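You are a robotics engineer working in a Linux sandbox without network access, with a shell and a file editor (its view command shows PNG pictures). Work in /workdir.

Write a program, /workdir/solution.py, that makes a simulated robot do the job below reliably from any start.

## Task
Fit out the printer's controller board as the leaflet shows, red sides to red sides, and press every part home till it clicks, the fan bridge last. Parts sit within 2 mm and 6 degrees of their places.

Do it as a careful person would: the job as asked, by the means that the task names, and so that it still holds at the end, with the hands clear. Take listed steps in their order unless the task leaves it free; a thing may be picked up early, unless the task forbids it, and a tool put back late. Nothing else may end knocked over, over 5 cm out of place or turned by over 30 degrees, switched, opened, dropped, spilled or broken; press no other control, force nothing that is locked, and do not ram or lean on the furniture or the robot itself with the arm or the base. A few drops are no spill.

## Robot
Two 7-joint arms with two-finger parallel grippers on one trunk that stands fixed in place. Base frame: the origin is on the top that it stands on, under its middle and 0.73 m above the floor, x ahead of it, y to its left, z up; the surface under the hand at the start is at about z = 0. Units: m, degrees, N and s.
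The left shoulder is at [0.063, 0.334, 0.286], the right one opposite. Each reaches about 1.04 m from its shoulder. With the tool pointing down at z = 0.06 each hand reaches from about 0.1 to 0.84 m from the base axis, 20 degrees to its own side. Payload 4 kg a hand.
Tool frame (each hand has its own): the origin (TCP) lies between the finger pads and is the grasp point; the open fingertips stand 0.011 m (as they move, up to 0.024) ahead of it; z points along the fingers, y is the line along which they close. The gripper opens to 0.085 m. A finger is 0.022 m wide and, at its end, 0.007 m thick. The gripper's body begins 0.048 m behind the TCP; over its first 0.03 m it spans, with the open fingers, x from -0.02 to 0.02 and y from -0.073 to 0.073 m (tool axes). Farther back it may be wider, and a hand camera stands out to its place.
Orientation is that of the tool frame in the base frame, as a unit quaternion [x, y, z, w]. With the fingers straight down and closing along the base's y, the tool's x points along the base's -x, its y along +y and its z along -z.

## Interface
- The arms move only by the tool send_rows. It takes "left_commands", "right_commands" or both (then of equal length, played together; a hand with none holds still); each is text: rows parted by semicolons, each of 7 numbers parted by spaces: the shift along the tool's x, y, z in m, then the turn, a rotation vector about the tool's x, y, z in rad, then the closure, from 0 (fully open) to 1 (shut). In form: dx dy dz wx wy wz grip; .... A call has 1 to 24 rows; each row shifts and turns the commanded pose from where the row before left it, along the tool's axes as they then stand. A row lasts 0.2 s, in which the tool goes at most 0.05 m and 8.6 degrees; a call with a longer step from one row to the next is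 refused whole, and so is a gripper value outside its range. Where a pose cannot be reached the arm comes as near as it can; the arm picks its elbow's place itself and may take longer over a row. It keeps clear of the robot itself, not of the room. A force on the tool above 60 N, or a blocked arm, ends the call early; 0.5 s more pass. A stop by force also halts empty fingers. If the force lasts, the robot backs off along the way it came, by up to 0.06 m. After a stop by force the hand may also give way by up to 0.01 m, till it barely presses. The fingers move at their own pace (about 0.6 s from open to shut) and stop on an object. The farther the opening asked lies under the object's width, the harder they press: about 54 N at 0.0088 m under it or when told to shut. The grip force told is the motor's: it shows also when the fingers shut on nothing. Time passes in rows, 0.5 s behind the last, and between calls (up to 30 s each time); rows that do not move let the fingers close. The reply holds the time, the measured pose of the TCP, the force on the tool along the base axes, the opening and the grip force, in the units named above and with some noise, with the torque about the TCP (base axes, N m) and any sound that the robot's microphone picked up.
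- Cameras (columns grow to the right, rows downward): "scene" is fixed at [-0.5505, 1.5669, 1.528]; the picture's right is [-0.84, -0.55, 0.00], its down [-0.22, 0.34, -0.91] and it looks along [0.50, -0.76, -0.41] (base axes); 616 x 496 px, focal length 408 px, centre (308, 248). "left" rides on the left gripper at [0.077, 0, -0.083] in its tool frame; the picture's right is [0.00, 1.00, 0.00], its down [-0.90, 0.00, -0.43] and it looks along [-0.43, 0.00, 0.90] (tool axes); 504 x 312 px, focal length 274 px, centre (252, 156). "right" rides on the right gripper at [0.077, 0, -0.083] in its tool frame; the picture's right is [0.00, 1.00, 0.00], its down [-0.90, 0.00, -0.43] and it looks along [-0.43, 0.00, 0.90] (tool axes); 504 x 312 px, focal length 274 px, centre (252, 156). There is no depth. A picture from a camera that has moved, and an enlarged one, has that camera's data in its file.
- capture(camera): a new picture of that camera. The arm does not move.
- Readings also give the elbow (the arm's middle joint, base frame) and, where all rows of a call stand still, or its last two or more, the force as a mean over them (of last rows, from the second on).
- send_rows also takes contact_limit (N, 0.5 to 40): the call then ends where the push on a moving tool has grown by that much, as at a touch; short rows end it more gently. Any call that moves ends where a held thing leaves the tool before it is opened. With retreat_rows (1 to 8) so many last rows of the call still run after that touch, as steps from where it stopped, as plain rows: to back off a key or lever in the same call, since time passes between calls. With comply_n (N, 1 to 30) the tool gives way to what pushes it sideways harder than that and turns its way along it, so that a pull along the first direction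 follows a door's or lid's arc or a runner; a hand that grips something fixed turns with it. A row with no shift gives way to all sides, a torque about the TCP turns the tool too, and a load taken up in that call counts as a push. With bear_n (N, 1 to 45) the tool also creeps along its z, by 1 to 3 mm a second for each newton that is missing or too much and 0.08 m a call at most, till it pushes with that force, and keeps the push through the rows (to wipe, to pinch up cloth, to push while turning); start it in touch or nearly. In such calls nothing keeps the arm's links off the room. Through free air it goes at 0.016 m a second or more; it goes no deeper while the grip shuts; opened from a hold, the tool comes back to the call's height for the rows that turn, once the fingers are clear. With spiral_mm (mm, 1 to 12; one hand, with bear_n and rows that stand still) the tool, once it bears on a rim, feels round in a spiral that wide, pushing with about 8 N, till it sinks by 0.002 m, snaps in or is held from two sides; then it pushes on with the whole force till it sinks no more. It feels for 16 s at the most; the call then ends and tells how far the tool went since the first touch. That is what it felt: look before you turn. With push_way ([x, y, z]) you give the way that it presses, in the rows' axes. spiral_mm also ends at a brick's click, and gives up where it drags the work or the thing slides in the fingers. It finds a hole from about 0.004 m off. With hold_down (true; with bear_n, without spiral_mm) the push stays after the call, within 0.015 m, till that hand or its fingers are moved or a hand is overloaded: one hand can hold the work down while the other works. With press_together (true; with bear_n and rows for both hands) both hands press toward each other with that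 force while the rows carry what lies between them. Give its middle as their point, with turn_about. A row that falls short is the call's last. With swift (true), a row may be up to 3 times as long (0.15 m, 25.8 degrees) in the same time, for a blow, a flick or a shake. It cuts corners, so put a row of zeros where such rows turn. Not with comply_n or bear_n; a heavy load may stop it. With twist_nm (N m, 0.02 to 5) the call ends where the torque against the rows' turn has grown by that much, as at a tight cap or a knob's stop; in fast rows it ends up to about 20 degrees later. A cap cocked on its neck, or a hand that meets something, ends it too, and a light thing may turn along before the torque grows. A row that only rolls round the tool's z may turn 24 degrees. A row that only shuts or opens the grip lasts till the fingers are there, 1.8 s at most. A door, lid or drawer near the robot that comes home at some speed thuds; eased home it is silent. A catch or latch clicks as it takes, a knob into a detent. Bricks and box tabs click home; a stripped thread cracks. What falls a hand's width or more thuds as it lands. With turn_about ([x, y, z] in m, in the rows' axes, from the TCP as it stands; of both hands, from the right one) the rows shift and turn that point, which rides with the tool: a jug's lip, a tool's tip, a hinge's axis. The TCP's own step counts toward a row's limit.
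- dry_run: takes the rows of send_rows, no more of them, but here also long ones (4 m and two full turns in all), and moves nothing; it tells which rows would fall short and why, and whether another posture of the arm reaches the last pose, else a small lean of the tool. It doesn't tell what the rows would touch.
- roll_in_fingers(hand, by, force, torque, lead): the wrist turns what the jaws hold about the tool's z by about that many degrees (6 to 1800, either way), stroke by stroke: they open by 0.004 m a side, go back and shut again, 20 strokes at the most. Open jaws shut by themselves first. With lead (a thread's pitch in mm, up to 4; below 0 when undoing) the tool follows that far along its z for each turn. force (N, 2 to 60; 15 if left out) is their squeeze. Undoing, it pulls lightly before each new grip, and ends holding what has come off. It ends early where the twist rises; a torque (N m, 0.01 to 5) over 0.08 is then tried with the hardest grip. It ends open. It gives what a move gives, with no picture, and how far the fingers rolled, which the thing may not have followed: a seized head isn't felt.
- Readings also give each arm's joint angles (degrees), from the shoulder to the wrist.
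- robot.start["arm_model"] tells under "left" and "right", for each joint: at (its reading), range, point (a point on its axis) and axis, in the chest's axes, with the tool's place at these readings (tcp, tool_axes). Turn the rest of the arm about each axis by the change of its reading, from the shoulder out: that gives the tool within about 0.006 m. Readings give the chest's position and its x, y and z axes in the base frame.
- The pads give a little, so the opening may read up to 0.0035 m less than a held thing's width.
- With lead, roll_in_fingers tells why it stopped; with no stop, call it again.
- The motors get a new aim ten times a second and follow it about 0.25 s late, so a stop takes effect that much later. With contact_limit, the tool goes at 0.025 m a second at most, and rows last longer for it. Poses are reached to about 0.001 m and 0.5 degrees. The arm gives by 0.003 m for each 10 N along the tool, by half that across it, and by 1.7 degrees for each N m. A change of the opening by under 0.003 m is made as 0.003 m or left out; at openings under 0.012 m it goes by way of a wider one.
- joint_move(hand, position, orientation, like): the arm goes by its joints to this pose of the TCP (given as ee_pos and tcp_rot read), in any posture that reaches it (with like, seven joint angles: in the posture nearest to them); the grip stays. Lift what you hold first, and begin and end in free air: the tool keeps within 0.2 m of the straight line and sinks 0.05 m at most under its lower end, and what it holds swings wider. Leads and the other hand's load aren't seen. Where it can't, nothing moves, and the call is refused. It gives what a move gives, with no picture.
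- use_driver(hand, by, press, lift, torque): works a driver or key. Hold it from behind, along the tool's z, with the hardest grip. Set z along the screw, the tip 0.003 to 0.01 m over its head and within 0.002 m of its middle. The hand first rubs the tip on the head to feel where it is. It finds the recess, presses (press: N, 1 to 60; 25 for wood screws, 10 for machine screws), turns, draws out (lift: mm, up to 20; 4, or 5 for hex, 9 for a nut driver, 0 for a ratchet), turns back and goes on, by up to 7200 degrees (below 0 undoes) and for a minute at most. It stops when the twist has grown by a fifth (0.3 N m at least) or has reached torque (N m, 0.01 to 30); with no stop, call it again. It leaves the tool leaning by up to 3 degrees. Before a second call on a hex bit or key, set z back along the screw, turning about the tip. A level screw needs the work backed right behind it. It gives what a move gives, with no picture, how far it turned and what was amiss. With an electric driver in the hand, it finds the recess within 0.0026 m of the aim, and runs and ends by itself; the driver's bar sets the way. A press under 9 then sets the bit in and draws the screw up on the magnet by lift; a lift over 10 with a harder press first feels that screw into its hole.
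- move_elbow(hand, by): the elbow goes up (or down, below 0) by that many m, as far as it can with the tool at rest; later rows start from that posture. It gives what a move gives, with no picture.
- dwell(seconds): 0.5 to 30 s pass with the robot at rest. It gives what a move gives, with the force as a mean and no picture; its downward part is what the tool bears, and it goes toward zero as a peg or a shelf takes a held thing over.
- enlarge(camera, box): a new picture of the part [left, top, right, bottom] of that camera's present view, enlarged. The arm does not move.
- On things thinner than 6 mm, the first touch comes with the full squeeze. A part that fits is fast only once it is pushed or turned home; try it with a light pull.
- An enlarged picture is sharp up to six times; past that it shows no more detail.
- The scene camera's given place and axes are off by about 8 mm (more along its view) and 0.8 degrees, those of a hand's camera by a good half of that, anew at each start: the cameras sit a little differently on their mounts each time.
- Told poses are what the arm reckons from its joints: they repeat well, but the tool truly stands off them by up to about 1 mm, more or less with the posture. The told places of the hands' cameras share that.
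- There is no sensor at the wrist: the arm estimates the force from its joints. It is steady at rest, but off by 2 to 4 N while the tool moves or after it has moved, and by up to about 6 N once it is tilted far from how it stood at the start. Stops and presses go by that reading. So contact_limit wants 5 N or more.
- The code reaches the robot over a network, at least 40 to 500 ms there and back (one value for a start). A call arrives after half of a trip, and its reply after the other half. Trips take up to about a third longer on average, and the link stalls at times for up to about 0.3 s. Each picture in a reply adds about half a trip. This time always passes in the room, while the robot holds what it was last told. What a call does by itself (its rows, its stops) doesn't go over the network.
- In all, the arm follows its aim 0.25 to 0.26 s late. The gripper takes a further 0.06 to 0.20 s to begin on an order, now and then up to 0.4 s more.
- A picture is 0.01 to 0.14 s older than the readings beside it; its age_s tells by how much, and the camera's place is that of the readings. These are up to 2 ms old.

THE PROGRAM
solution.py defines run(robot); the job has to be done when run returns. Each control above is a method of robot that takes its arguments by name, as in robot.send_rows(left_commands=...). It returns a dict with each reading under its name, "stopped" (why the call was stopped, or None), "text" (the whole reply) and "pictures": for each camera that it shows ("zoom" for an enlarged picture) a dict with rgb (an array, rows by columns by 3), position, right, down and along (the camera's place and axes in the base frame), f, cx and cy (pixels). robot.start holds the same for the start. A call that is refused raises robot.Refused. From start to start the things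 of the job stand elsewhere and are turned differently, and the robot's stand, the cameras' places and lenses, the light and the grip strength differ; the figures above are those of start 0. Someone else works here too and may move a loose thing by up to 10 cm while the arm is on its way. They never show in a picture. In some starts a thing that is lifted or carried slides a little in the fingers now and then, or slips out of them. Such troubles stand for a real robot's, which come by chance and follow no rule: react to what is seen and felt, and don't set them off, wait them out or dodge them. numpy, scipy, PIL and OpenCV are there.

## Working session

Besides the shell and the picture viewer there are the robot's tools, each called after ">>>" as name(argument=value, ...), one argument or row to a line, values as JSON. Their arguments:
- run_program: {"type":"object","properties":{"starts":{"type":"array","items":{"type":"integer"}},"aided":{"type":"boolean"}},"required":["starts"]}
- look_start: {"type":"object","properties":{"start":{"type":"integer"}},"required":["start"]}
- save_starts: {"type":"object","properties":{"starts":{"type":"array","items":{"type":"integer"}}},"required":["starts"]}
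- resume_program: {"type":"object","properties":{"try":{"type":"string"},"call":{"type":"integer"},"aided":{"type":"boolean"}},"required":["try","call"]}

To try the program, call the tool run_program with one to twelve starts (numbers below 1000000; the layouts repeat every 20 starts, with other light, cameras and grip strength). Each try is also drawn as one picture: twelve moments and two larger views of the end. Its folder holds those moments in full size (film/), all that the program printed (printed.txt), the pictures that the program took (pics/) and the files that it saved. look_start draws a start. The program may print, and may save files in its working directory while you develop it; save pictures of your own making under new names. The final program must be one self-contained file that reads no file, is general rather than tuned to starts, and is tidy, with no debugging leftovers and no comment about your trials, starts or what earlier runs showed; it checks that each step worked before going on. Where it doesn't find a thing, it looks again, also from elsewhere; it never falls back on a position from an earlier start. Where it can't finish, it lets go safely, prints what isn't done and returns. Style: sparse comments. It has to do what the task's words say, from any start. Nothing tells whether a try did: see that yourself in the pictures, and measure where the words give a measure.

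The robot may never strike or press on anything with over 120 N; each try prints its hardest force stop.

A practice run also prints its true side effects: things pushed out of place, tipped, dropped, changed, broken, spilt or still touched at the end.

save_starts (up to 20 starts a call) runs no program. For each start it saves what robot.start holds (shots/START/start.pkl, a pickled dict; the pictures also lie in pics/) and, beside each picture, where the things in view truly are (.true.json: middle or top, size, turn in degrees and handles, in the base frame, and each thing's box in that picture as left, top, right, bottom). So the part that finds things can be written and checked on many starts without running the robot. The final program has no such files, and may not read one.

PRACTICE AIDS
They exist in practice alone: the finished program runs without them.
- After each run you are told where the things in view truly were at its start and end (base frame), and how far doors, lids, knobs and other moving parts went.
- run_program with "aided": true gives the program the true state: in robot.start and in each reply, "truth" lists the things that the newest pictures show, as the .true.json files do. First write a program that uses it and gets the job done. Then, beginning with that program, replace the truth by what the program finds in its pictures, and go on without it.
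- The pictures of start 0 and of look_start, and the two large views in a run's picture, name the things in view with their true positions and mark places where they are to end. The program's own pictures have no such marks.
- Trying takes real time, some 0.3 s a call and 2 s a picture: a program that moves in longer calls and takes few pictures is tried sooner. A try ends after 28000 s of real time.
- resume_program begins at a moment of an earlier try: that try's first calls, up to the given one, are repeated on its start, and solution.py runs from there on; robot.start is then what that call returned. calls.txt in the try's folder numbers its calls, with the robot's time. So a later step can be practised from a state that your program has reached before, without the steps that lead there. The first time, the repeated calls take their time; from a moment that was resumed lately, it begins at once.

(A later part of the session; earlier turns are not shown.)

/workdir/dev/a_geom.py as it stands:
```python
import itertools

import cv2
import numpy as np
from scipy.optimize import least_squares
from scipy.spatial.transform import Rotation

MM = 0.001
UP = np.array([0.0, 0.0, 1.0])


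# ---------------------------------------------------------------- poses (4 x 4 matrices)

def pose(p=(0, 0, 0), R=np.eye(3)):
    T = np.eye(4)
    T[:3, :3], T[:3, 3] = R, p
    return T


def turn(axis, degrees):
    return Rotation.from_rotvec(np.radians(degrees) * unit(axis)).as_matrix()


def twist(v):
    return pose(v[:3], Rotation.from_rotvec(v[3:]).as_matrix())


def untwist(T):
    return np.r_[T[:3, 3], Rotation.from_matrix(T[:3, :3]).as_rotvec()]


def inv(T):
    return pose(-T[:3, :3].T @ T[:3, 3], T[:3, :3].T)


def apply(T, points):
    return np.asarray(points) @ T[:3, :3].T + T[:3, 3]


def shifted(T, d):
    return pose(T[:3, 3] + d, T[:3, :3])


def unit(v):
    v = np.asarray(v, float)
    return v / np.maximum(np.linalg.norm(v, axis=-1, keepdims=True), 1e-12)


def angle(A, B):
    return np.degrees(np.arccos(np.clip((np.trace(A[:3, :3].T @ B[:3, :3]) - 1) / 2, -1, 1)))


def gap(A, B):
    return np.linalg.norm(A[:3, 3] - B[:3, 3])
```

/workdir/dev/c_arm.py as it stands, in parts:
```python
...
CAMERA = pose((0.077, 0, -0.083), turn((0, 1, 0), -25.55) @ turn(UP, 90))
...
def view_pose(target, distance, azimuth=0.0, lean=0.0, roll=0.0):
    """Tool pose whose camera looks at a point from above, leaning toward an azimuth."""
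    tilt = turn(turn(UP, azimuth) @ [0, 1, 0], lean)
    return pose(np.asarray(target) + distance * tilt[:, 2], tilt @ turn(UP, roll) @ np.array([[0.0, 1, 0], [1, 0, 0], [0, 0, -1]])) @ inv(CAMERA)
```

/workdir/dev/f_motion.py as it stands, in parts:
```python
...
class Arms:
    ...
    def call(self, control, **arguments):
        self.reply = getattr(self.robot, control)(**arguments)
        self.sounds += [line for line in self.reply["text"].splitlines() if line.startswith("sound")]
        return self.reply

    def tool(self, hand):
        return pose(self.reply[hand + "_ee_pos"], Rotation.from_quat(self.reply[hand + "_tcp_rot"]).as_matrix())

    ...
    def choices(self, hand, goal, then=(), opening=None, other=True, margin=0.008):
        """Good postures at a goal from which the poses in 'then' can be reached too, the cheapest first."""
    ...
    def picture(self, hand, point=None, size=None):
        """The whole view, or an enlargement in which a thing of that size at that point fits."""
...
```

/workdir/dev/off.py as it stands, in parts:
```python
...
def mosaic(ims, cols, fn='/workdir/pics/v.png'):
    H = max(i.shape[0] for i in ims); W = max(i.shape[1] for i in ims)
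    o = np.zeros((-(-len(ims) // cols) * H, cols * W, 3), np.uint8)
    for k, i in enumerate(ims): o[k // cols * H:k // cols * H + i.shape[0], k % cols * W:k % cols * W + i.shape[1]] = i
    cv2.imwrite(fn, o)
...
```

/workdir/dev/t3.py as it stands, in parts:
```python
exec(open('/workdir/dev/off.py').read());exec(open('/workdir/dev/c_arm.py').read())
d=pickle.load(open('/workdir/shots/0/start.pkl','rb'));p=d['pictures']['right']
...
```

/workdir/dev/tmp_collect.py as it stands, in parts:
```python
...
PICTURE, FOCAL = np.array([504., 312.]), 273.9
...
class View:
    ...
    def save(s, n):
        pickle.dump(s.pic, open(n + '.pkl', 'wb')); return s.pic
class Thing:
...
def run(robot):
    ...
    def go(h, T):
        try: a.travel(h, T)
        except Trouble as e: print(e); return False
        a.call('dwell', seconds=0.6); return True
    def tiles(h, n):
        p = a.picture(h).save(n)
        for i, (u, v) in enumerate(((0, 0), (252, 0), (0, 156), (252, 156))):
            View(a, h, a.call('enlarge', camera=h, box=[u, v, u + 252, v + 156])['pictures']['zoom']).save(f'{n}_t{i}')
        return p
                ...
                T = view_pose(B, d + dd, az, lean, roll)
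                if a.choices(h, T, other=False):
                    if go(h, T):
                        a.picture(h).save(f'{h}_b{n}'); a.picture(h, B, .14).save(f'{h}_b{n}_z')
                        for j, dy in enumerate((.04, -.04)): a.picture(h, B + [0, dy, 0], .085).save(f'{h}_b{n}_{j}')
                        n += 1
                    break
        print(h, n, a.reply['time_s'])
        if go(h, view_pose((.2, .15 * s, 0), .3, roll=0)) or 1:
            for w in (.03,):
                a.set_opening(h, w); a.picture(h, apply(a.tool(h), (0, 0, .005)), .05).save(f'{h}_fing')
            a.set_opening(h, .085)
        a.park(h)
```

>>> run_program(
  starts=[1,16],
)

```text
start 1: the program crashed; ended at 15 s after 6 calls; force stops 0; side effects: none; picture: runs/007_start1/film.png
truly, at the start (base frame, m): blue motor driver middle [0.062, 0.238, 0.007], turned 116.0 degrees; blue motor driver middle [0.235, 0.167, 0.007], turned 31.0 degrees; blue motor driver middle [0.353, 0.032, 0.007], turned 138.0 degrees; gold motor driver middle [0.378, 0.265, 0.007], turned -146.0 degrees; blue fuse middle [0.122, -0.001, 0.002], turned 115.0 degrees; grey relay middle [0.393, -0.268, 0.008], turned -93.0 degrees; green terminal plug middle [0.21, -0.349, 0.007], turned 8.0 degrees; memory stick middle [0.38, 0.135, 0.028], turned -92.0 degrees; fan bridge middle [0.288, -0.081, 0.022], turned -139.0 degrees; controller leaflet middle [0.522, -0.015, 0.133], turned -91.0 degrees; driver holder middle [0.325, 0.138, 0.008], turned -92.0 degrees; fuse holder middle [0.285, -0.215, 0.008], turned -90.0 degrees; gearbox leaflet middle [0.731, -0.005, 0.133], turned 90.0 degrees; extruder leaflet middle [0.528, -0.605, 0.133], turned -90.0 degrees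; black thumb nut middle [0.28, -0.566, 0.083], turned -90.0 degrees; feed knob middle [0.28, -0.605, 0.087], turned -90.0 degrees
truly, at the end (base frame, m): blue motor driver middle [0.062, 0.238, 0.007], turned 116.0 degrees; blue motor driver middle [0.235, 0.167, 0.007], turned 31.0 degrees; blue motor driver middle [0.353, 0.032, 0.007], turned 138.0 degrees; gold motor driver middle [0.378, 0.265, 0.007], turned -146.0 degrees; red fuse middle [0.285, -0.32, 0.002], turned 43.0 degrees; blue fuse middle [0.122, -0.001, 0.002], turned 115.0 degrees; grey relay middle [0.393, -0.268, 0.008], turned -93.0 degrees; green terminal plug middle [0.21, -0.349, 0.007], turned 8.0 degrees; memory stick middle [0.38, 0.135, 0.028], turned -92.0 degrees; fan bridge middle [0.288, -0.081, 0.022], turned -139.0 degrees; driver holder middle [0.325, 0.138, 0.008], turned -92.0 degrees; controller leaflet middle [0.522, -0.015, 0.133], turned -91.0 degrees
yb -0.025
Traceback (most recent call last):
  File "solution.py", line 464, in run
    if go(h, view_pose((x, yb + dy, 0), .48, roll=roll)): tiles(h, f'{h}_s{i}')
       ~~^^^^^^^^^^^^^^^^^^^^^^^^^^^^^^^^^^^^^^^^^^^^^^^
  File "solution.py", line 442, in go
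    try: a.travel(h, T)
         ~~~~~~~~^^^^^^
  File "solution.py", line 390, in travel
    for _, q in self.choices(hand, goal, then)[:4]:
                ~~~~~~~~~~~~^^^^^^^^^^^^^^^^^^
  File "solution.py", line 340, in choices
    index = index[self.clearance(hand, q[index], opening, other) > margin]
                  ~~~~~~~~~~~~~~^^^^^^^^^^^^^^^^^^^^^^^^^^^^^^^^
  File "solution.py", line 323, in clearance
    balls = self.balls(hand, q, opening)
  File "solution.py", line 302, in balls
    opening = self.opening(hand) if opening is None else opening
              ~~~~~~~~~~~~^^^^^^
  File "solution.py", line 276, in opening
    return self.reply[hand + "_opening"]
           ~~~~~~~~~~^^^^^^^^^^^^^^^^^^^
KeyError: 'right_opening'

start 16: the program crashed; ended at 10 s after 6 calls; force stops 0; side effects: none; picture: runs/007_start16/film.png
truly, at the start (base frame, m): blue motor driver middle [0.334, 0.223, 0.011], turned -20.0 degrees; grey relay middle [0.342, 0.135, 0.013], turned -7.0 degrees; green terminal plug middle [0.399, 0.049, 0.012], turned -177.0 degrees; fan bridge middle [0.378, 0.26, 0.022], turned -86.0 degrees; fuse holder middle [0.328, 0.084, 0.008], turned -84.0 degrees; controller leaflet middle [0.529, 0.275, 0.133], turned -90.0 degrees; driver holder middle [0.274, 0.483, 0.008], turned -84.0 degrees; gearbox leaflet middle [0.731, 0.295, 0.133], turned 90.0 degrees; extruder cover middle [0.28, -0.305, 0.072], turned -90.0 degrees; extruder leaflet middle [0.529, -0.305, 0.133], turned -90.0 degrees
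truly, at the end (base frame, m): blue motor driver middle [0.264, 0.559, 0.007], turned 177.0 degrees; blue motor driver middle [0.334, 0.223, 0.011], turned -20.0 degrees; blue motor driver middle [0.124, 0.26, 0.007], turned 10.0 degrees; gold motor driver middle [0.191, 0.36, 0.007], turned -8.0 degrees; red fuse middle [0.126, 0.085, 0.002], turned -20.0 degrees; blue fuse middle [0.181, 0.305, 0.002], turned -95.0 degrees; grey relay middle [0.342, 0.135, 0.013], turned -7.0 degrees; green terminal plug middle [0.399, 0.049, 0.012], turned -177.0 degrees; memory stick middle [0.329, 0.489, 0.028], turned -84.0 degrees; fan bridge middle [0.378, 0.26, 0.022], turned -86.0 degrees; driver holder middle [0.274, 0.483, 0.008], turned -84.0 degrees; fuse holder middle [0.328, 0.084, 0.008], turned -84.0 degrees; controller leaflet middle [0.529, 0.275, 0.133], turned -90.0 degrees
yb 0.275
Traceback (most recent call last):
  File "solution.py", line 464, in run
    if go(h, view_pose((x, yb + dy, 0), .48, roll=roll)): tiles(h, f'{h}_s{i}')
       ~~^^^^^^^^^^^^^^^^^^^^^^^^^^^^^^^^^^^^^^^^^^^^^^^
  File "solution.py", line 442, in go
    try: a.travel(h, T)
         ~~~~~~~~^^^^^^
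  File "solution.py", line 390, in travel
    for _, q in self.choices(hand, goal, then)[:4]:
                ~~~~~~~~~~~~^^^^^^^^^^^^^^^^^^
  File "solution.py", line 340, in choices
    index = index[self.clearance(hand, q[index], opening, other) > margin]
                  ~~~~~~~~~~~~~~^^^^^^^^^^^^^^^^^^^^^^^^^^^^^^^^
  File "solution.py", line 323, in clearance
    balls = self.balls(hand, q, opening)
  File "solution.py", line 302, in balls
    opening = self.opening(hand) if opening is None else opening
              ~~~~~~~~~~~~^^^^^^
  File "solution.py", line 276, in opening
    return self.reply[hand + "_opening"]
           ~~~~~~~~~~^^^^^^^^^^^^^^^^^^^
KeyError: 'right_opening'
```

```bash
cd /workdir; python3 - <<'EOF'
s=open('dev/f_motion.py').read()
s=s.replace('''        self.reply = getattr(self.robot, control)(**arguments)
''','''        self.reply = {**self.reply, **getattr(self.robot, control)(**arguments)}
''')
open('dev/f_motion.py','w').write(s)
EOF
cat dev/a_geom.py dev/b_model.py dev/c_arm.py dev/f_motion.py dev/tmp_collect.py > solution.py
```

```text
(no output)
```

>>> run_program(
  starts=[1,16],
)

```text
start 1: the program ran to its end; ended at 195 s after 106 calls; force stops 0; side effects: none; picture: runs/008_start1/film.png
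truly, at the start (base frame, m): blue motor driver middle [0.062, 0.238, 0.007], turned 116.0 degrees; blue motor driver middle [0.235, 0.167, 0.007], turned 31.0 degrees; blue motor driver middle [0.353, 0.032, 0.007], turned 138.0 degrees; gold motor driver middle [0.378, 0.265, 0.007], turned -146.0 degrees; blue fuse middle [0.122, -0.001, 0.002], turned 115.0 degrees; grey relay middle [0.393, -0.268, 0.008], turned -93.0 degrees; green terminal plug middle [0.21, -0.349, 0.007], turned 8.0 degrees; memory stick middle [0.38, 0.135, 0.028], turned -92.0 degrees; fan bridge middle [0.288, -0.081, 0.022], turned -139.0 degrees; controller leaflet middle [0.522, -0.015, 0.133], turned -91.0 degrees; driver holder middle [0.325, 0.138, 0.008], turned -92.0 degrees; fuse holder middle [0.285, -0.215, 0.008], turned -90.0 degrees; gearbox leaflet middle [0.731, -0.005, 0.133], turned 90.0 degrees; extruder leaflet middle [0.528, -0.605, 0.133], turned -90.0 degrees; black thumb nut middle [0.28, -0.566, 0.083], turned -90.0 degrees; feed knob middle [0.28, -0.605, 0.087], turned -90.0 degrees
truly, at the end (base frame, m): blue motor driver middle [0.062, 0.238, 0.007], turned 116.0 degrees; blue motor driver middle [0.235, 0.167, 0.007], turned 31.0 degrees; blue motor driver middle [0.353, 0.032, 0.007], turned 138.0 degrees; gold motor driver middle [0.378, 0.265, 0.007], turned -146.0 degrees; blue fuse middle [0.122, -0.001, 0.002], turned 115.0 degrees; grey relay middle [0.393, -0.268, 0.008], turned -93.0 degrees; green terminal plug middle [0.21, -0.349, 0.007], turned 8.0 degrees; memory stick middle [0.38, 0.135, 0.028], turned -92.0 degrees; fan bridge middle [0.288, -0.081, 0.022], turned -139.0 degrees; black thumb nut middle [0.28, -0.566, 0.083], turned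 -90.0 degrees; feed knob middle [0.28, -0.605, 0.087], turned -90.0 degrees; extruder cover middle [0.28, -0.605, 0.072], turned -90.0 degrees; extruder leaflet middle [0.528, -0.605, 0.133], turned -90.0 degrees; new drive gear middle [0.25, -0.455, 0.01], turned -90.0 degrees; red scrap tray middle [0.3, -0.795, 0.012], turned -90.0 degrees
yb -0.025
right 5 87.6
left 5 177.1

start 16: the program ran to its end; ended at 136 s after 100 calls; force stops 0; side effects: none; picture: runs/008_start16/film.png
truly, at the start (base frame, m): blue motor driver middle [0.334, 0.223, 0.011], turned -20.0 degrees; grey relay middle [0.342, 0.135, 0.013], turned -7.0 degrees; green terminal plug middle [0.399, 0.049, 0.012], turned -177.0 degrees; fan bridge middle [0.378, 0.26, 0.022], turned -86.0 degrees; fuse holder middle [0.328, 0.084, 0.008], turned -84.0 degrees; controller leaflet middle [0.529, 0.275, 0.133], turned -90.0 degrees; driver holder middle [0.274, 0.483, 0.008], turned -84.0 degrees; gearbox leaflet middle [0.731, 0.295, 0.133], turned 90.0 degrees; extruder cover middle [0.28, -0.305, 0.072], turned -90.0 degrees; extruder leaflet middle [0.529, -0.305, 0.133], turned -90.0 degrees
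truly, at the end (base frame, m): blue motor driver middle [0.264, 0.559, 0.007], turned 177.0 degrees; blue motor driver middle [0.334, 0.223, 0.011], turned -20.0 degrees; blue motor driver middle [0.124, 0.26, 0.007], turned 10.0 degrees; gold motor driver middle [0.191, 0.36, 0.007], turned -8.0 degrees; blue fuse middle [0.181, 0.305, 0.002], turned -95.0 degrees; grey relay middle [0.342, 0.135, 0.013], turned -7.0 degrees; memory stick middle [0.329, 0.489, 0.028], turned -84.0 degrees; fan bridge middle [0.378, 0.26, 0.022], turned -86.0 degrees; red scrap tray middle [0.3, -0.495, 0.012], turned -90.0 degrees; driver holder middle [0.274, 0.483, 0.008], turned -84.0 degrees; extruder cover middle [0.28, -0.305, 0.072], turned -90.0 degrees; extruder leaflet middle [0.529, -0.305, 0.133], turned -90.0 degrees; controller leaflet middle [0.529, 0.275, 0.133], turned -90.0 degrees
yb 0.275
right 3 51.4
left 6 123.4
```

```bash
cd /workdir; cat > dev/pk.py <<'EOF'
exec(open('/workdir/dev/off.py').read())
import os
cols=int(sys.argv[1]);ims=[]
for f in sys.argv[2:]:
    im=pickle.load(open(f,'rb'))['rgb'][:,:,::-1].copy();cv2.putText(im,f[-24:-4],(3,12),0,.45,(0,255,255),1);ims.append(im)
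mosaic(ims,cols)
EOF
python3 dev/pk.py 4 runs/008_start1/*_s?.pkl runs/008_start16/*_s?.pkl runs/008_start1/right_s0_t?.pkl
```

```text
(no output)
```

View /workdir/pics/v.png

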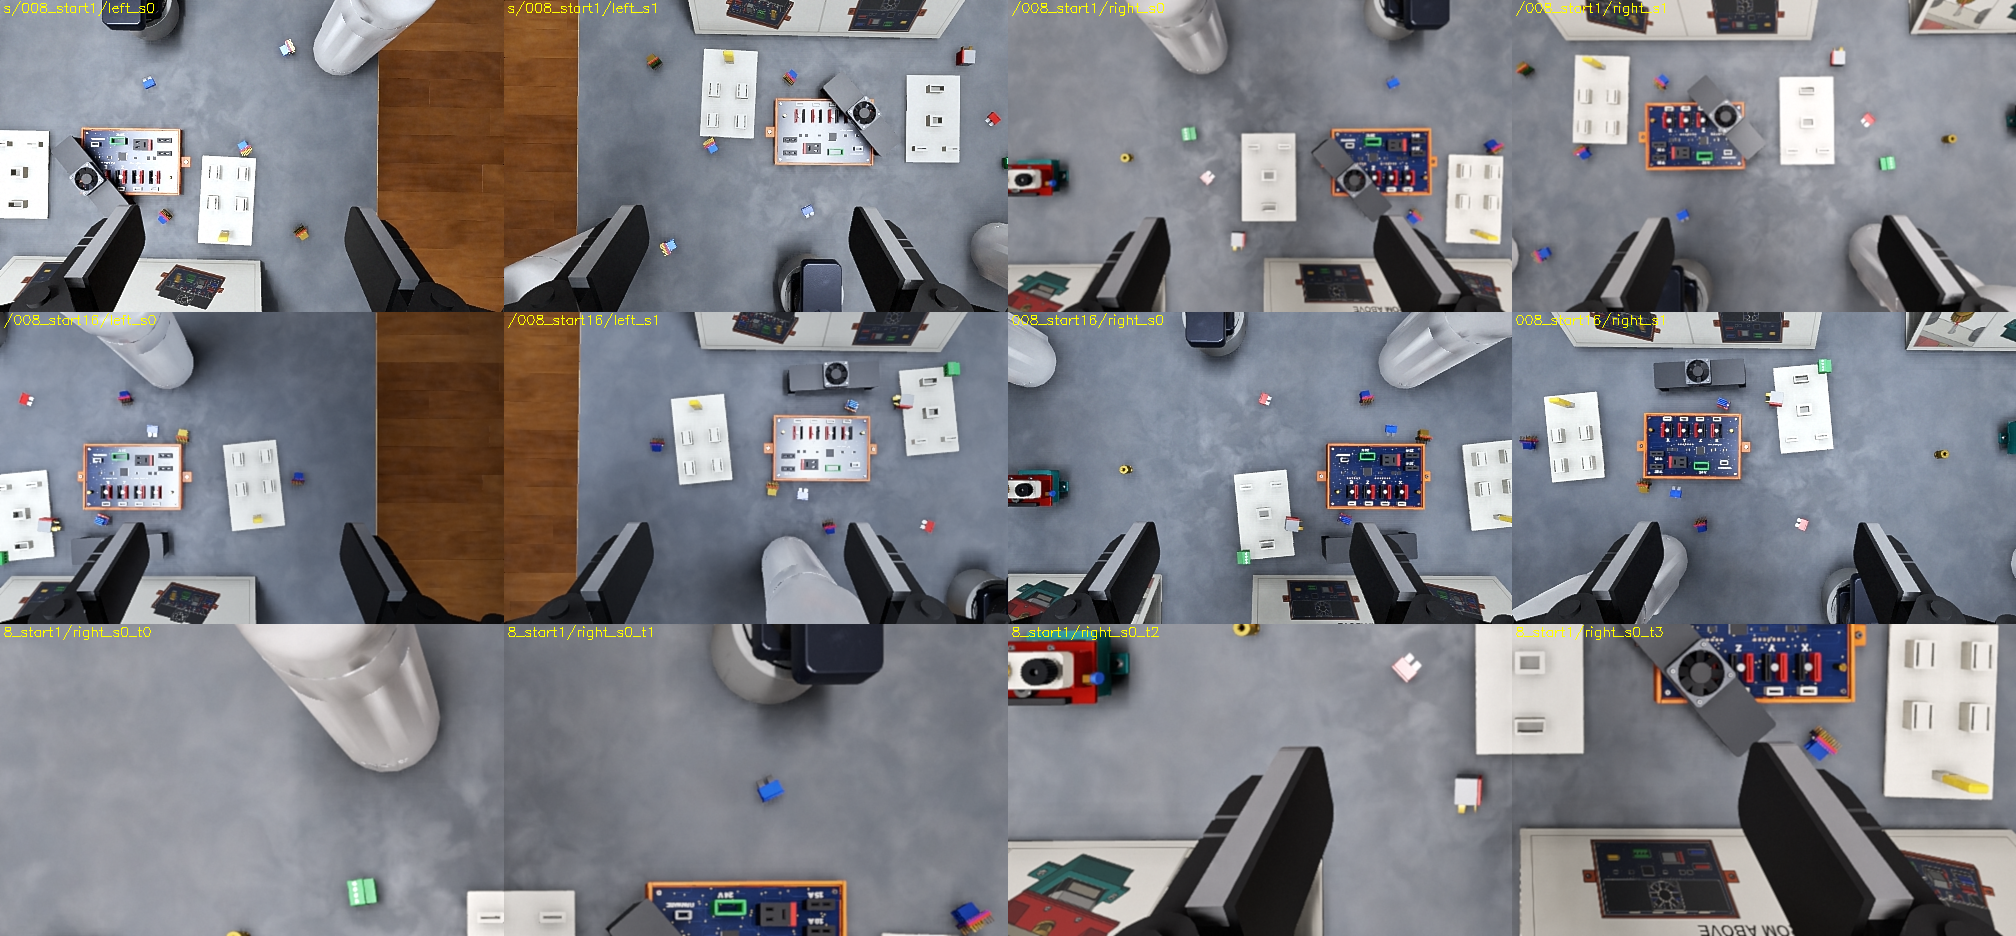

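```bash
cd /workdir; python3 - <<'EOF'
s=open('dev/tmp_collect.py').read()
s=s.replace('''    def tiles(h, n):
        p = a.picture(h).save(n)
''','''    truth = {}
    NAMES = ('driver', 'fuse', 'relay', 'plug', 'stick', 'bridge', 'controller')
    def tiles(h, n):
        p = a.picture(h).save(n)
        for t in a.reply['truth']:
            if any(k in t['name'] for k in NAMES):
                key = (t['name'], *t['centre']); t = truth.setdefault(key, dict(t, id=len(truth)))
                u = apply(inv(a.tool(h) @ CAMERA), t['centre']); u = u[:2] / u[2] * FOCAL
                if (abs(u) < PICTURE / 2 - 5).all() and 'leaflet' not in t['name'] and 'holder' not in t['name']:
                    a.picture(h, t['centre'], .16 if 'bridge' in t['name'] else .05).save(f"{n}_p{t['id']}")
''')
s=s.replace('''        if go(h, view_pose((.2, .15 * s, 0), .3, roll=0)) or 1:''','''        if 1:''')
s+='''    pickle.dump(list(truth.values()), open('truth.pkl', 'wb'))
    todo = sorted([t for t in truth.values() if 'leaflet' not in t['name']], key=lambda t: t['centre'][1])
    for t in todo:
        big = t['size'][0] > .05; n = 0; used = []
        h = 'right' if t['centre'][1] < .2 else 'left'
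        for k in range(2):
            best = []
            for az in range(0, 360, 45):
                if any(abs((az - u + 180) % 360 - 180) < 89 for u in used): continue
                for roll in range(0, 360, 90):
                    for d in (.22, .3):
                        T = view_pose(t['centre'], d + .05 * big, az, 30, roll); c = a.choices(h, T)
                        if c: best.append((c[0][0] + 20 * d, az, T)); break
            if not best: continue
            _, az, T = min(best, key=lambda b: b[0]); used.append(az)
            if go(h, T): a.picture(h, t['centre'], .17 if big else .045).save(f"{h}_c{t['id']}_{k}")
'''
open('dev/tmp_collect.py','w').write(s)
EOF
cat dev/a_geom.py dev/b_model.py dev/c_arm.py dev/f_motion.py dev/tmp_collect.py > solution.py
```

```text
(no output)
```

>>> run_program(
  starts=[0,4,8,10,11,12,13,18],
  aided=true,
)

```text
start 0: the program ran to its end; ended at 297 s after 218 calls; force stops 0; side effects: none; picture: runs/009_start0/film.png
truly, at the start (base frame, m): blue motor driver middle [0.276, 0.426, 0.012], turned -137.0 degrees; blue motor driver middle [0.319, 0.285, 0.007], turned -169.0 degrees; red fuse middle [0.329, 0.118, 0.01], turned 119.0 degrees; grey relay middle [0.308, 0.061, 0.008], turned -91.0 degrees; memory stick middle [0.344, 0.379, 0.028], turned -92.0 degrees; fan bridge middle [0.384, 0.122, 0.022], turned -88.0 degrees; controller leaflet middle [0.529, 0.175, 0.133], turned -90.0 degrees; driver holder middle [0.289, 0.38, 0.008], turned -92.0 degrees; fuse holder middle [0.285, -0.015, 0.008], turned -90.0 degrees
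truly, at the end (base frame, m): blue motor driver middle [0.276, 0.426, 0.012], turned -137.0 degrees; blue motor driver middle [0.319, 0.285, 0.007], turned -169.0 degrees; red fuse middle [0.329, 0.118, 0.01], turned 119.0 degrees; blue fuse middle [0.177, 0.174, 0.002], turned -72.0 degrees; grey relay middle [0.308, 0.061, 0.008], turned -91.0 degrees; green terminal plug middle [0.125, 0.074, 0.007], turned 154.0 degrees; memory stick middle [0.344, 0.379, 0.028], turned -92.0 degrees; fan bridge middle [0.384, 0.122, 0.022], turned -88.0 degrees; driver holder middle [0.289, 0.38, 0.008], turned -92.0 degrees; feed knob middle [0.28, -0.405, 0.087], turned -90.0 degrees; extruder cover middle [0.28, -0.405, 0.072], turned -90.0 degrees; black thumb nut middle [0.28, -0.366, 0.083], turned -90.0 degrees; controller leaflet middle [0.529, 0.175, 0.133], turned -90.0 degrees; red scrap tray middle [0.3, -0.595, 0.012], turned -90.0 degrees; extruder leaflet middle [0.529, -0.405, 0.133], turned -90.0 degrees; new drive gear middle [0.25, -0.255, 0.01], turned -90.0 degrees
yb 0.175
right 4 53.6
left 5 105.5

start 4: the program ran to its end; ended at 357 s after 218 calls; force stops 0; side effects: none; picture: runs/009_start4/film.png
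truly, at the start (base frame, m): blue motor driver middle [0.316, 0.38, 0.007], turned 137.0 degrees; red fuse middle [0.288, -0.012, 0.009], turned 0.0 degrees; blue fuse middle [0.317, -0.017, 0.002], turned 19.0 degrees; memory stick middle [0.341, 0.243, 0.028], turned -99.0 degrees; fan bridge middle [0.367, 0.06, 0.022], turned -93.0 degrees; controller leaflet middle [0.518, 0.078, 0.133], turned -90.0 degrees; fuse holder middle [0.285, -0.115, 0.008], turned -90.0 degrees; driver holder middle [0.286, 0.251, 0.008], turned -99.0 degrees; gearbox leaflet middle [0.731, 0.095, 0.133], turned 90.0 degrees
truly, at the end (base frame, m): blue motor driver middle [0.072, 0.259, 0.007], turned -17.0 degrees; blue motor driver middle [0.024, 0.144, 0.007], turned 110.0 degrees; blue motor driver middle [0.316, 0.38, 0.007], turned 137.0 degrees; gold motor driver middle [0.149, 0.39, 0.007], turned 110.0 degrees; red fuse middle [0.288, -0.012, 0.009], turned 0.0 degrees; blue fuse middle [0.317, -0.017, 0.002], turned 19.0 degrees; grey relay middle [0.147, 0.044, 0.008], turned 11.0 degrees; green terminal plug middle [0.124, 0.168, 0.007], turned 7.0 degrees; memory stick middle [0.341, 0.243, 0.028], turned -99.0 degrees; fan bridge middle [0.367, 0.06, 0.022], turned -93.0 degrees; driver holder middle [0.286, 0.251, 0.008], turned -99.0 degrees; fuse holder middle [0.285, -0.115, 0.008], turned -90.0 degrees; controller leaflet middle [0.518, 0.078, 0.133], turned -90.0 degrees
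yb 0.075
right 5 69.9
left 5 161.2

start 8: the program ran to its end; ended at 359 s after 216 calls; force stops 0; side effects: none; picture: runs/009_start8/film.png
truly, at the start (base frame, m): blue motor driver middle [0.086, 0.197, 0.007], turned -109.0 degrees; gold motor driver middle [0.306, 0.538, 0.007], turned 3.0 degrees; red fuse middle [0.317, 0.412, 0.002], turned 8.0 degrees; grey relay middle [0.102, 0.112, 0.008], turned 9.0 degrees; green terminal plug middle [0.288, 0.08, 0.012], turned 171.0 degrees; fan bridge middle [0.377, 0.213, 0.022], turned 103.0 degrees; fuse holder middle [0.283, 0.05, 0.008], turned -93.0 degrees; controller leaflet middle [0.529, 0.225, 0.133], turned -90.0 degrees; driver holder middle [0.202, 0.434, 0.008], turned -119.0 degrees; black thumb nut middle [0.28, -0.316, 0.083], turned -90.0 degrees; gearbox leaflet middle [0.731, 0.245, 0.133], turned 90.0 degrees
truly, at the end (base frame, m): blue motor driver middle [0.236, 0.494, 0.011], turned 47.0 degrees; blue motor driver middle [0.086, 0.197, 0.007], turned -109.0 degrees; blue motor driver middle [0.236, 0.356, 0.011], turned -130.0 degrees; gold motor driver middle [0.306, 0.538, 0.007], turned 3.0 degrees; red fuse middle [0.317, 0.412, 0.002], turned 8.0 degrees; grey relay middle [0.102, 0.112, 0.008], turned 9.0 degrees; green terminal plug middle [0.288, 0.08, 0.012], turned 171.0 degrees; memory stick middle [0.249, 0.407, 0.028], turned -119.0 degrees; fan bridge middle [0.377, 0.213, 0.022], turned 103.0 degrees; driver holder middle [0.202, 0.434, 0.008], turned -119.0 degrees; fuse holder middle [0.283, 0.05, 0.008], turned -93.0 degrees; controller leaflet middle [0.529, 0.225, 0.133], turned -90.0 degrees
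yb 0.225
right 4 72.1
left 6 164.6

start 10: the program ran to its end; ended at 341 s after 224 calls; force stops 0; side effects: none; picture: runs/009_start10/film.png
truly, at the start (base frame, m): blue motor driver middle [0.282, 0.218, 0.008], turned 116.0 degrees; blue motor driver middle [0.169, -0.058, 0.007], turned -29.0 degrees; blue motor driver middle [0.074, 0.19, 0.007], turned 78.0 degrees; gold motor driver middle [0.115, 0.067, 0.007], turned 112.0 degrees; red fuse middle [0.086, 0.086, 0.002], turned -40.0 degrees; grey relay middle [0.079, -0.09, 0.008], turned 66.0 degrees; green terminal plug middle [0.296, -0.327, 0.007], turned -111.0 degrees; memory stick middle [0.352, 0.162, 0.028], turned -89.0 degrees; fan bridge middle [0.28, -0.114, 0.022], turned -152.0 degrees; controller leaflet middle [0.486, -0.053, 0.133], turned -90.0 degrees; driver holder middle [0.297, 0.161, 0.008], turned -89.0 degrees; gearbox leaflet middle [0.731, -0.005, 0.133], turned 90.0 degrees; fuse holder middle [0.261, -0.265, 0.008], turned -91.0 degrees
truly, at the end (base frame, m): blue motor driver middle [0.282, 0.218, 0.008], turned 116.0 degrees; blue motor driver middle [0.169, -0.058, 0.007], turned -29.0 degrees; blue motor driver middle [0.074, 0.19, 0.007], turned 78.0 degrees; gold motor driver middle [0.115, 0.067, 0.007], turned 112.0 degrees; red fuse middle [0.086, 0.086, 0.002], turned -40.0 degrees; blue fuse middle [0.246, 0.083, 0.01], turned -166.0 degrees; grey relay middle [0.079, -0.09, 0.008], turned 66.0 degrees; green terminal plug middle [0.296, -0.327, 0.007], turned -111.0 degrees; memory stick middle [0.352, 0.162, 0.028], turned -89.0 degrees; fan bridge middle [0.28, -0.114, 0.022], turned -152.0 degrees; driver holder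 middle [0.297, 0.161, 0.008], turned -89.0 degrees; controller leaflet middle [0.486, -0.053, 0.133], turned -90.0 degrees
yb -0.025
right 5 72.8
left 5 160.0

start 11: the program ran to its end; ended at 321 s after 222 calls; force stops 0; side effects: none; picture: runs/009_start11/film.png
truly, at the start (base frame, m): blue motor driver middle [0.149, 0.082, 0.011], turned -164.0 degrees; blue motor driver middle [0.135, 0.064, 0.011], turned 44.0 degrees; blue motor driver middle [0.271, 0.136, 0.007], turned 25.0 degrees; gold motor driver middle [0.342, 0.132, 0.007], turned -128.0 degrees; red fuse middle [0.162, -0.036, 0.002], turned 143.0 degrees; blue fuse middle [0.37, -0.301, 0.002], turned 0.0 degrees; grey relay middle [0.402, 0.073, 0.008], turned 139.0 degrees; green terminal plug middle [0.305, -0.137, 0.007], turned -13.0 degrees; memory stick middle [0.24, 0.212, 0.028], turned -81.0 degrees; fan bridge middle [0.377, -0.046, 0.022], turned -77.0 degrees; controller leaflet middle [0.529, -0.025, 0.133], turned -90.0 degrees; fuse holder middle [0.285, -0.215, 0.008], turned -90.0 degrees; driver holder middle [0.186, 0.203, 0.008], turned -81.0 degrees; gearbox leaflet middle [0.731, -0.005, 0.133], turned 90.0 degrees
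truly, at the end (base frame, m): blue motor driver middle [0.149, 0.082, 0.011], turned -164.0 degrees; blue motor driver middle [0.135, 0.064, 0.011], turned 44.0 degrees; blue motor driver middle [0.271, 0.136, 0.007], turned 25.0 degrees; gold motor driver middle [0.342, 0.132, 0.007], turned -128.0 degrees; red fuse middle [0.162, -0.036, 0.002], turned 143.0 degrees; blue fuse middle [0.37, -0.301, 0.002], turned 0.0 degrees; grey relay middle [0.402, 0.073, 0.008], turned 139.0 degrees; green terminal plug middle [0.305, -0.137, 0.007], turned -13.0 degrees; memory stick middle [0.24, 0.212, 0.028], turned -81.0 degrees; fan bridge middle [0.377, -0.046, 0.022], turned -77.0 degrees; driver holder middle [0.186, 0.203, 0.008], turned -81.0 degrees; black thumb nut middle [0.28, -0.566, 0.083], turned -90.0 degrees; feed knob middle [0.28, -0.605, 0.087], turned -90.0 degrees; extruder cover middle [0.28, -0.605, 0.072], turned -90.0 degrees; controller leaflet middle [0.529, -0.025, 0.133], turned -90.0 degrees; extruder leaflet middle [0.528, -0.605, 0.133], turned -90.0 degrees
yb -0.025
right 5 59.7
left 5 119.4

start 12: the program ran to its end; ended at 299 s after 212 calls; force stops 0; side effects: none; picture: runs/009_start12/film.png
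truly, at the start (base frame, m): blue motor driver middle [0.119, 0.154, 0.007], turned 75.0 degrees; blue motor driver middle [0.347, 0.343, 0.007], turned 161.0 degrees; blue motor driver middle [0.184, 0.188, 0.007], turned 170.0 degrees; gold motor driver middle [0.327, 0.045, 0.012], turned -141.0 degrees; red fuse middle [0.064, 0.114, 0.002], turned 75.0 degrees; blue fuse middle [0.141, -0.163, 0.002], turned -83.0 degrees; grey relay middle [0.387, -0.044, 0.008], turned 161.0 degrees; green terminal plug middle [0.318, 0.196, 0.007], turned 94.0 degrees; memory stick middle [0.31, 0.281, 0.028], turned -89.0 degrees; fan bridge middle [0.38, 0.075, 0.022], turned -90.0 degrees; controller leaflet middle [0.521, 0.059, 0.133], turned -92.0 degrees; fuse holder middle [0.285, -0.115, 0.008], turned -90.0 degrees; driver holder middle [0.256, 0.28, 0.008], turned -89.0 degrees; gearbox leaflet middle [0.731, 0.095, 0.133], turned 90.0 degrees
truly, at the end (base frame, m): blue motor driver middle [0.119, 0.154, 0.007], turned 75.0 degrees; blue motor driver middle [0.347, 0.343, 0.007], turned 161.0 degrees; blue motor driver middle [0.184, 0.188, 0.007], turned 170.0 degrees; gold motor driver middle [0.327, 0.045, 0.012], turned -141.0 degrees; red fuse middle [0.064, 0.114, 0.002], turned 75.0 degrees; blue fuse middle [0.141, -0.163, 0.002], turned -83.0 degrees; grey relay middle [0.387, -0.044, 0.008], turned 161.0 degrees; green terminal plug middle [0.318, 0.196, 0.007], turned 94.0 degrees; memory stick middle [0.31, 0.281, 0.028], turned -89.0 degrees; fan bridge middle [0.383, 0.144, 0.022], turned -90.0 degrees; driver holder middle [0.256, 0.28, 0.008], turned -89.0 degrees; controller leaflet middle [0.521, 0.059, 0.133], turned -92.0 degrees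; fuse holder middle [0.285, -0.115, 0.008], turned -90.0 degrees; gearbox leaflet middle [0.731, 0.095, 0.133], turned 90.0 degrees
yb 0.075
right 5 60.3
left 5 139.3

start 13: the program ran to its end; ended at 313 s after 217 calls; force stops 0; side effects: none; picture: runs/009_start13/film.png
truly, at the start (base frame, m): blue motor driver middle [0.358, 0.133, 0.007], turned -134.0 degrees; blue motor driver middle [0.183, 0.303, 0.007], turned 57.0 degrees; blue motor driver middle [0.26, 0.106, 0.023], turned 48.0 degrees; gold motor driver middle [0.084, 0.136, 0.007], turned -143.0 degrees; red fuse middle [0.337, -0.272, 0.002], turned -118.0 degrees; blue fuse middle [0.187, 0.154, 0.002], turned 49.0 degrees; grey relay middle [0.166, -0.05, 0.013], turned -114.0 degrees; green terminal plug middle [0.158, 0.061, 0.007], turned 16.0 degrees; memory stick middle [0.35, 0.258, 0.028], turned -93.0 degrees; fan bridge middle [0.367, 0.042, 0.022], turned -84.0 degrees; controller leaflet middle [0.529, 0.075, 0.133], turned -90.0 degrees; driver holder middle [0.295, 0.261, 0.008], turned -93.0 degrees; gearbox leaflet middle [0.731, 0.095, 0.133], turned 90.0 degrees; fuse holder middle [0.158, -0.085, 0.008], turned -100.0 degrees; new drive gear middle [0.25, -0.355, 0.01], turned -90.0 degrees
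truly, at the end (base frame, m): blue motor driver middle [0.358, 0.133, 0.007], turned -134.0 degrees; blue motor driver middle [0.183, 0.303, 0.007], turned 57.0 degrees; blue motor driver middle [0.26, 0.106, 0.023], turned 48.0 degrees; gold motor driver middle [0.084, 0.136, 0.007], turned -143.0 degrees; red fuse middle [0.337, -0.272, 0.002], turned -118.0 degrees; blue fuse middle [0.187, 0.154, 0.002], turned 49.0 degrees; grey relay middle [0.166, -0.05, 0.013], turned -114.0 degrees; green terminal plug middle [0.158, 0.061, 0.007], turned 16.0 degrees; memory stick middle [0.35, 0.258, 0.028], turned -93.0 degrees; fan bridge middle [0.367, 0.042, 0.022], turned -84.0 degrees; driver holder middle [0.295, 0.261, 0.008], turned -93.0 degrees; fuse holder middle [0.158, -0.085, 0.008], turned -100.0 degrees; controller leaflet middle [0.529, 0.075, 0.133], turned -90.0 degrees
yb 0.075
right 5 62.2
left 5 129.4

start 18: the program ran to its end; ended at 368 s after 221 calls; force stops 0; side effects: none; picture: runs/009_start18/film.png
truly, at the start (base frame, m): blue motor driver middle [0.281, 0.066, 0.012], turned -106.0 degrees; blue motor driver middle [0.257, 0.289, 0.007], turned -147.0 degrees; gold motor driver middle [0.041, 0.117, 0.007], turned -106.0 degrees; red fuse middle [0.274, -0.301, 0.002], turned 20.0 degrees; grey relay middle [0.364, 0.011, 0.008], turned 60.0 degrees; green terminal plug middle [0.362, -0.053, 0.007], turned 131.0 degrees; memory stick middle [0.361, 0.191, 0.028], turned -84.0 degrees; fan bridge middle [0.144, -0.009, 0.022], turned 78.0 degrees; controller leaflet middle [0.503, 0.01, 0.133], turned -92.0 degrees; driver holder middle [0.306, 0.185, 0.008], turned -84.0 degrees; gearbox leaflet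 middle [0.731, -0.005, 0.133], turned 90.0 degrees; fuse holder middle [0.285, -0.215, 0.008], turned -90.0 degrees
truly, at the end (base frame, m): blue motor driver middle [0.345, 0.268, 0.007], turned -153.0 degrees; blue motor driver middle [0.281, 0.066, 0.012], turned -106.0 degrees; blue motor driver middle [0.257, 0.289, 0.007], turned -147.0 degrees; gold motor driver middle [0.041, 0.117, 0.007], turned -106.0 degrees; red fuse middle [0.274, -0.301, 0.002], turned 20.0 degrees; blue fuse middle [0.247, -0.029, 0.014], turned -129.0 degrees; grey relay middle [0.364, 0.011, 0.008], turned 60.0 degrees; green terminal plug middle [0.362, -0.053, 0.007], turned 131.0 degrees; memory stick middle [0.361, 0.191, 0.028], turned -84.0 degrees; fan bridge middle [0.144, -0.009, 0.022], turned 78.0 degrees; driver holder middle [0.306, 0.185, 0.008], turned -84.0 degrees; controller leaflet middle [0.503, 0.01, 0.133], turned -92.0 degrees; fuse holder middle [0.285, -0.215, 0.008], turned -90.0 degrees
yb -0.025
right 5 76.9
left 5 157.6
```

```bash
df -h /workdir | tail -1
```

```text
/dev/vda        252G  2.3G   79G   3% /
```

```bash
cd /workdir; cat > dev/t4.py <<'EOF'
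exec(open('/workdir/dev/off.py').read())
ims=[]
def add(s,name,near=None):
    D=f'/workdir/runs/009_start{s}/'
    for t in pickle.load(open(D+'truth.pkl','rb')):
        if name in t['name'] and (near is None or np.linalg.norm(np.array(t['centre'][:2])-near)<.01):
            for f in sorted(glob.glob(D+f"*_c{t['id']}_?.pkl")):
                im=pickle.load(open(f,'rb'))['rgb'][:,:,::-1].copy();cv2.putText(im,f[-24:-4],(3,12),0,.45,(0,255,255),1);ims.append(im)
add(18,'bridge');add(10,'bridge');add(11,'driver holder');add(11,'fuse holder');add(18,'blue fuse');add(13,'blue motor',(.26,.106));add(4,'red fuse');add(12,'gold')
mosaic(ims,4)
EOF
python3 dev/t4.py
```

```text
(no output)
```

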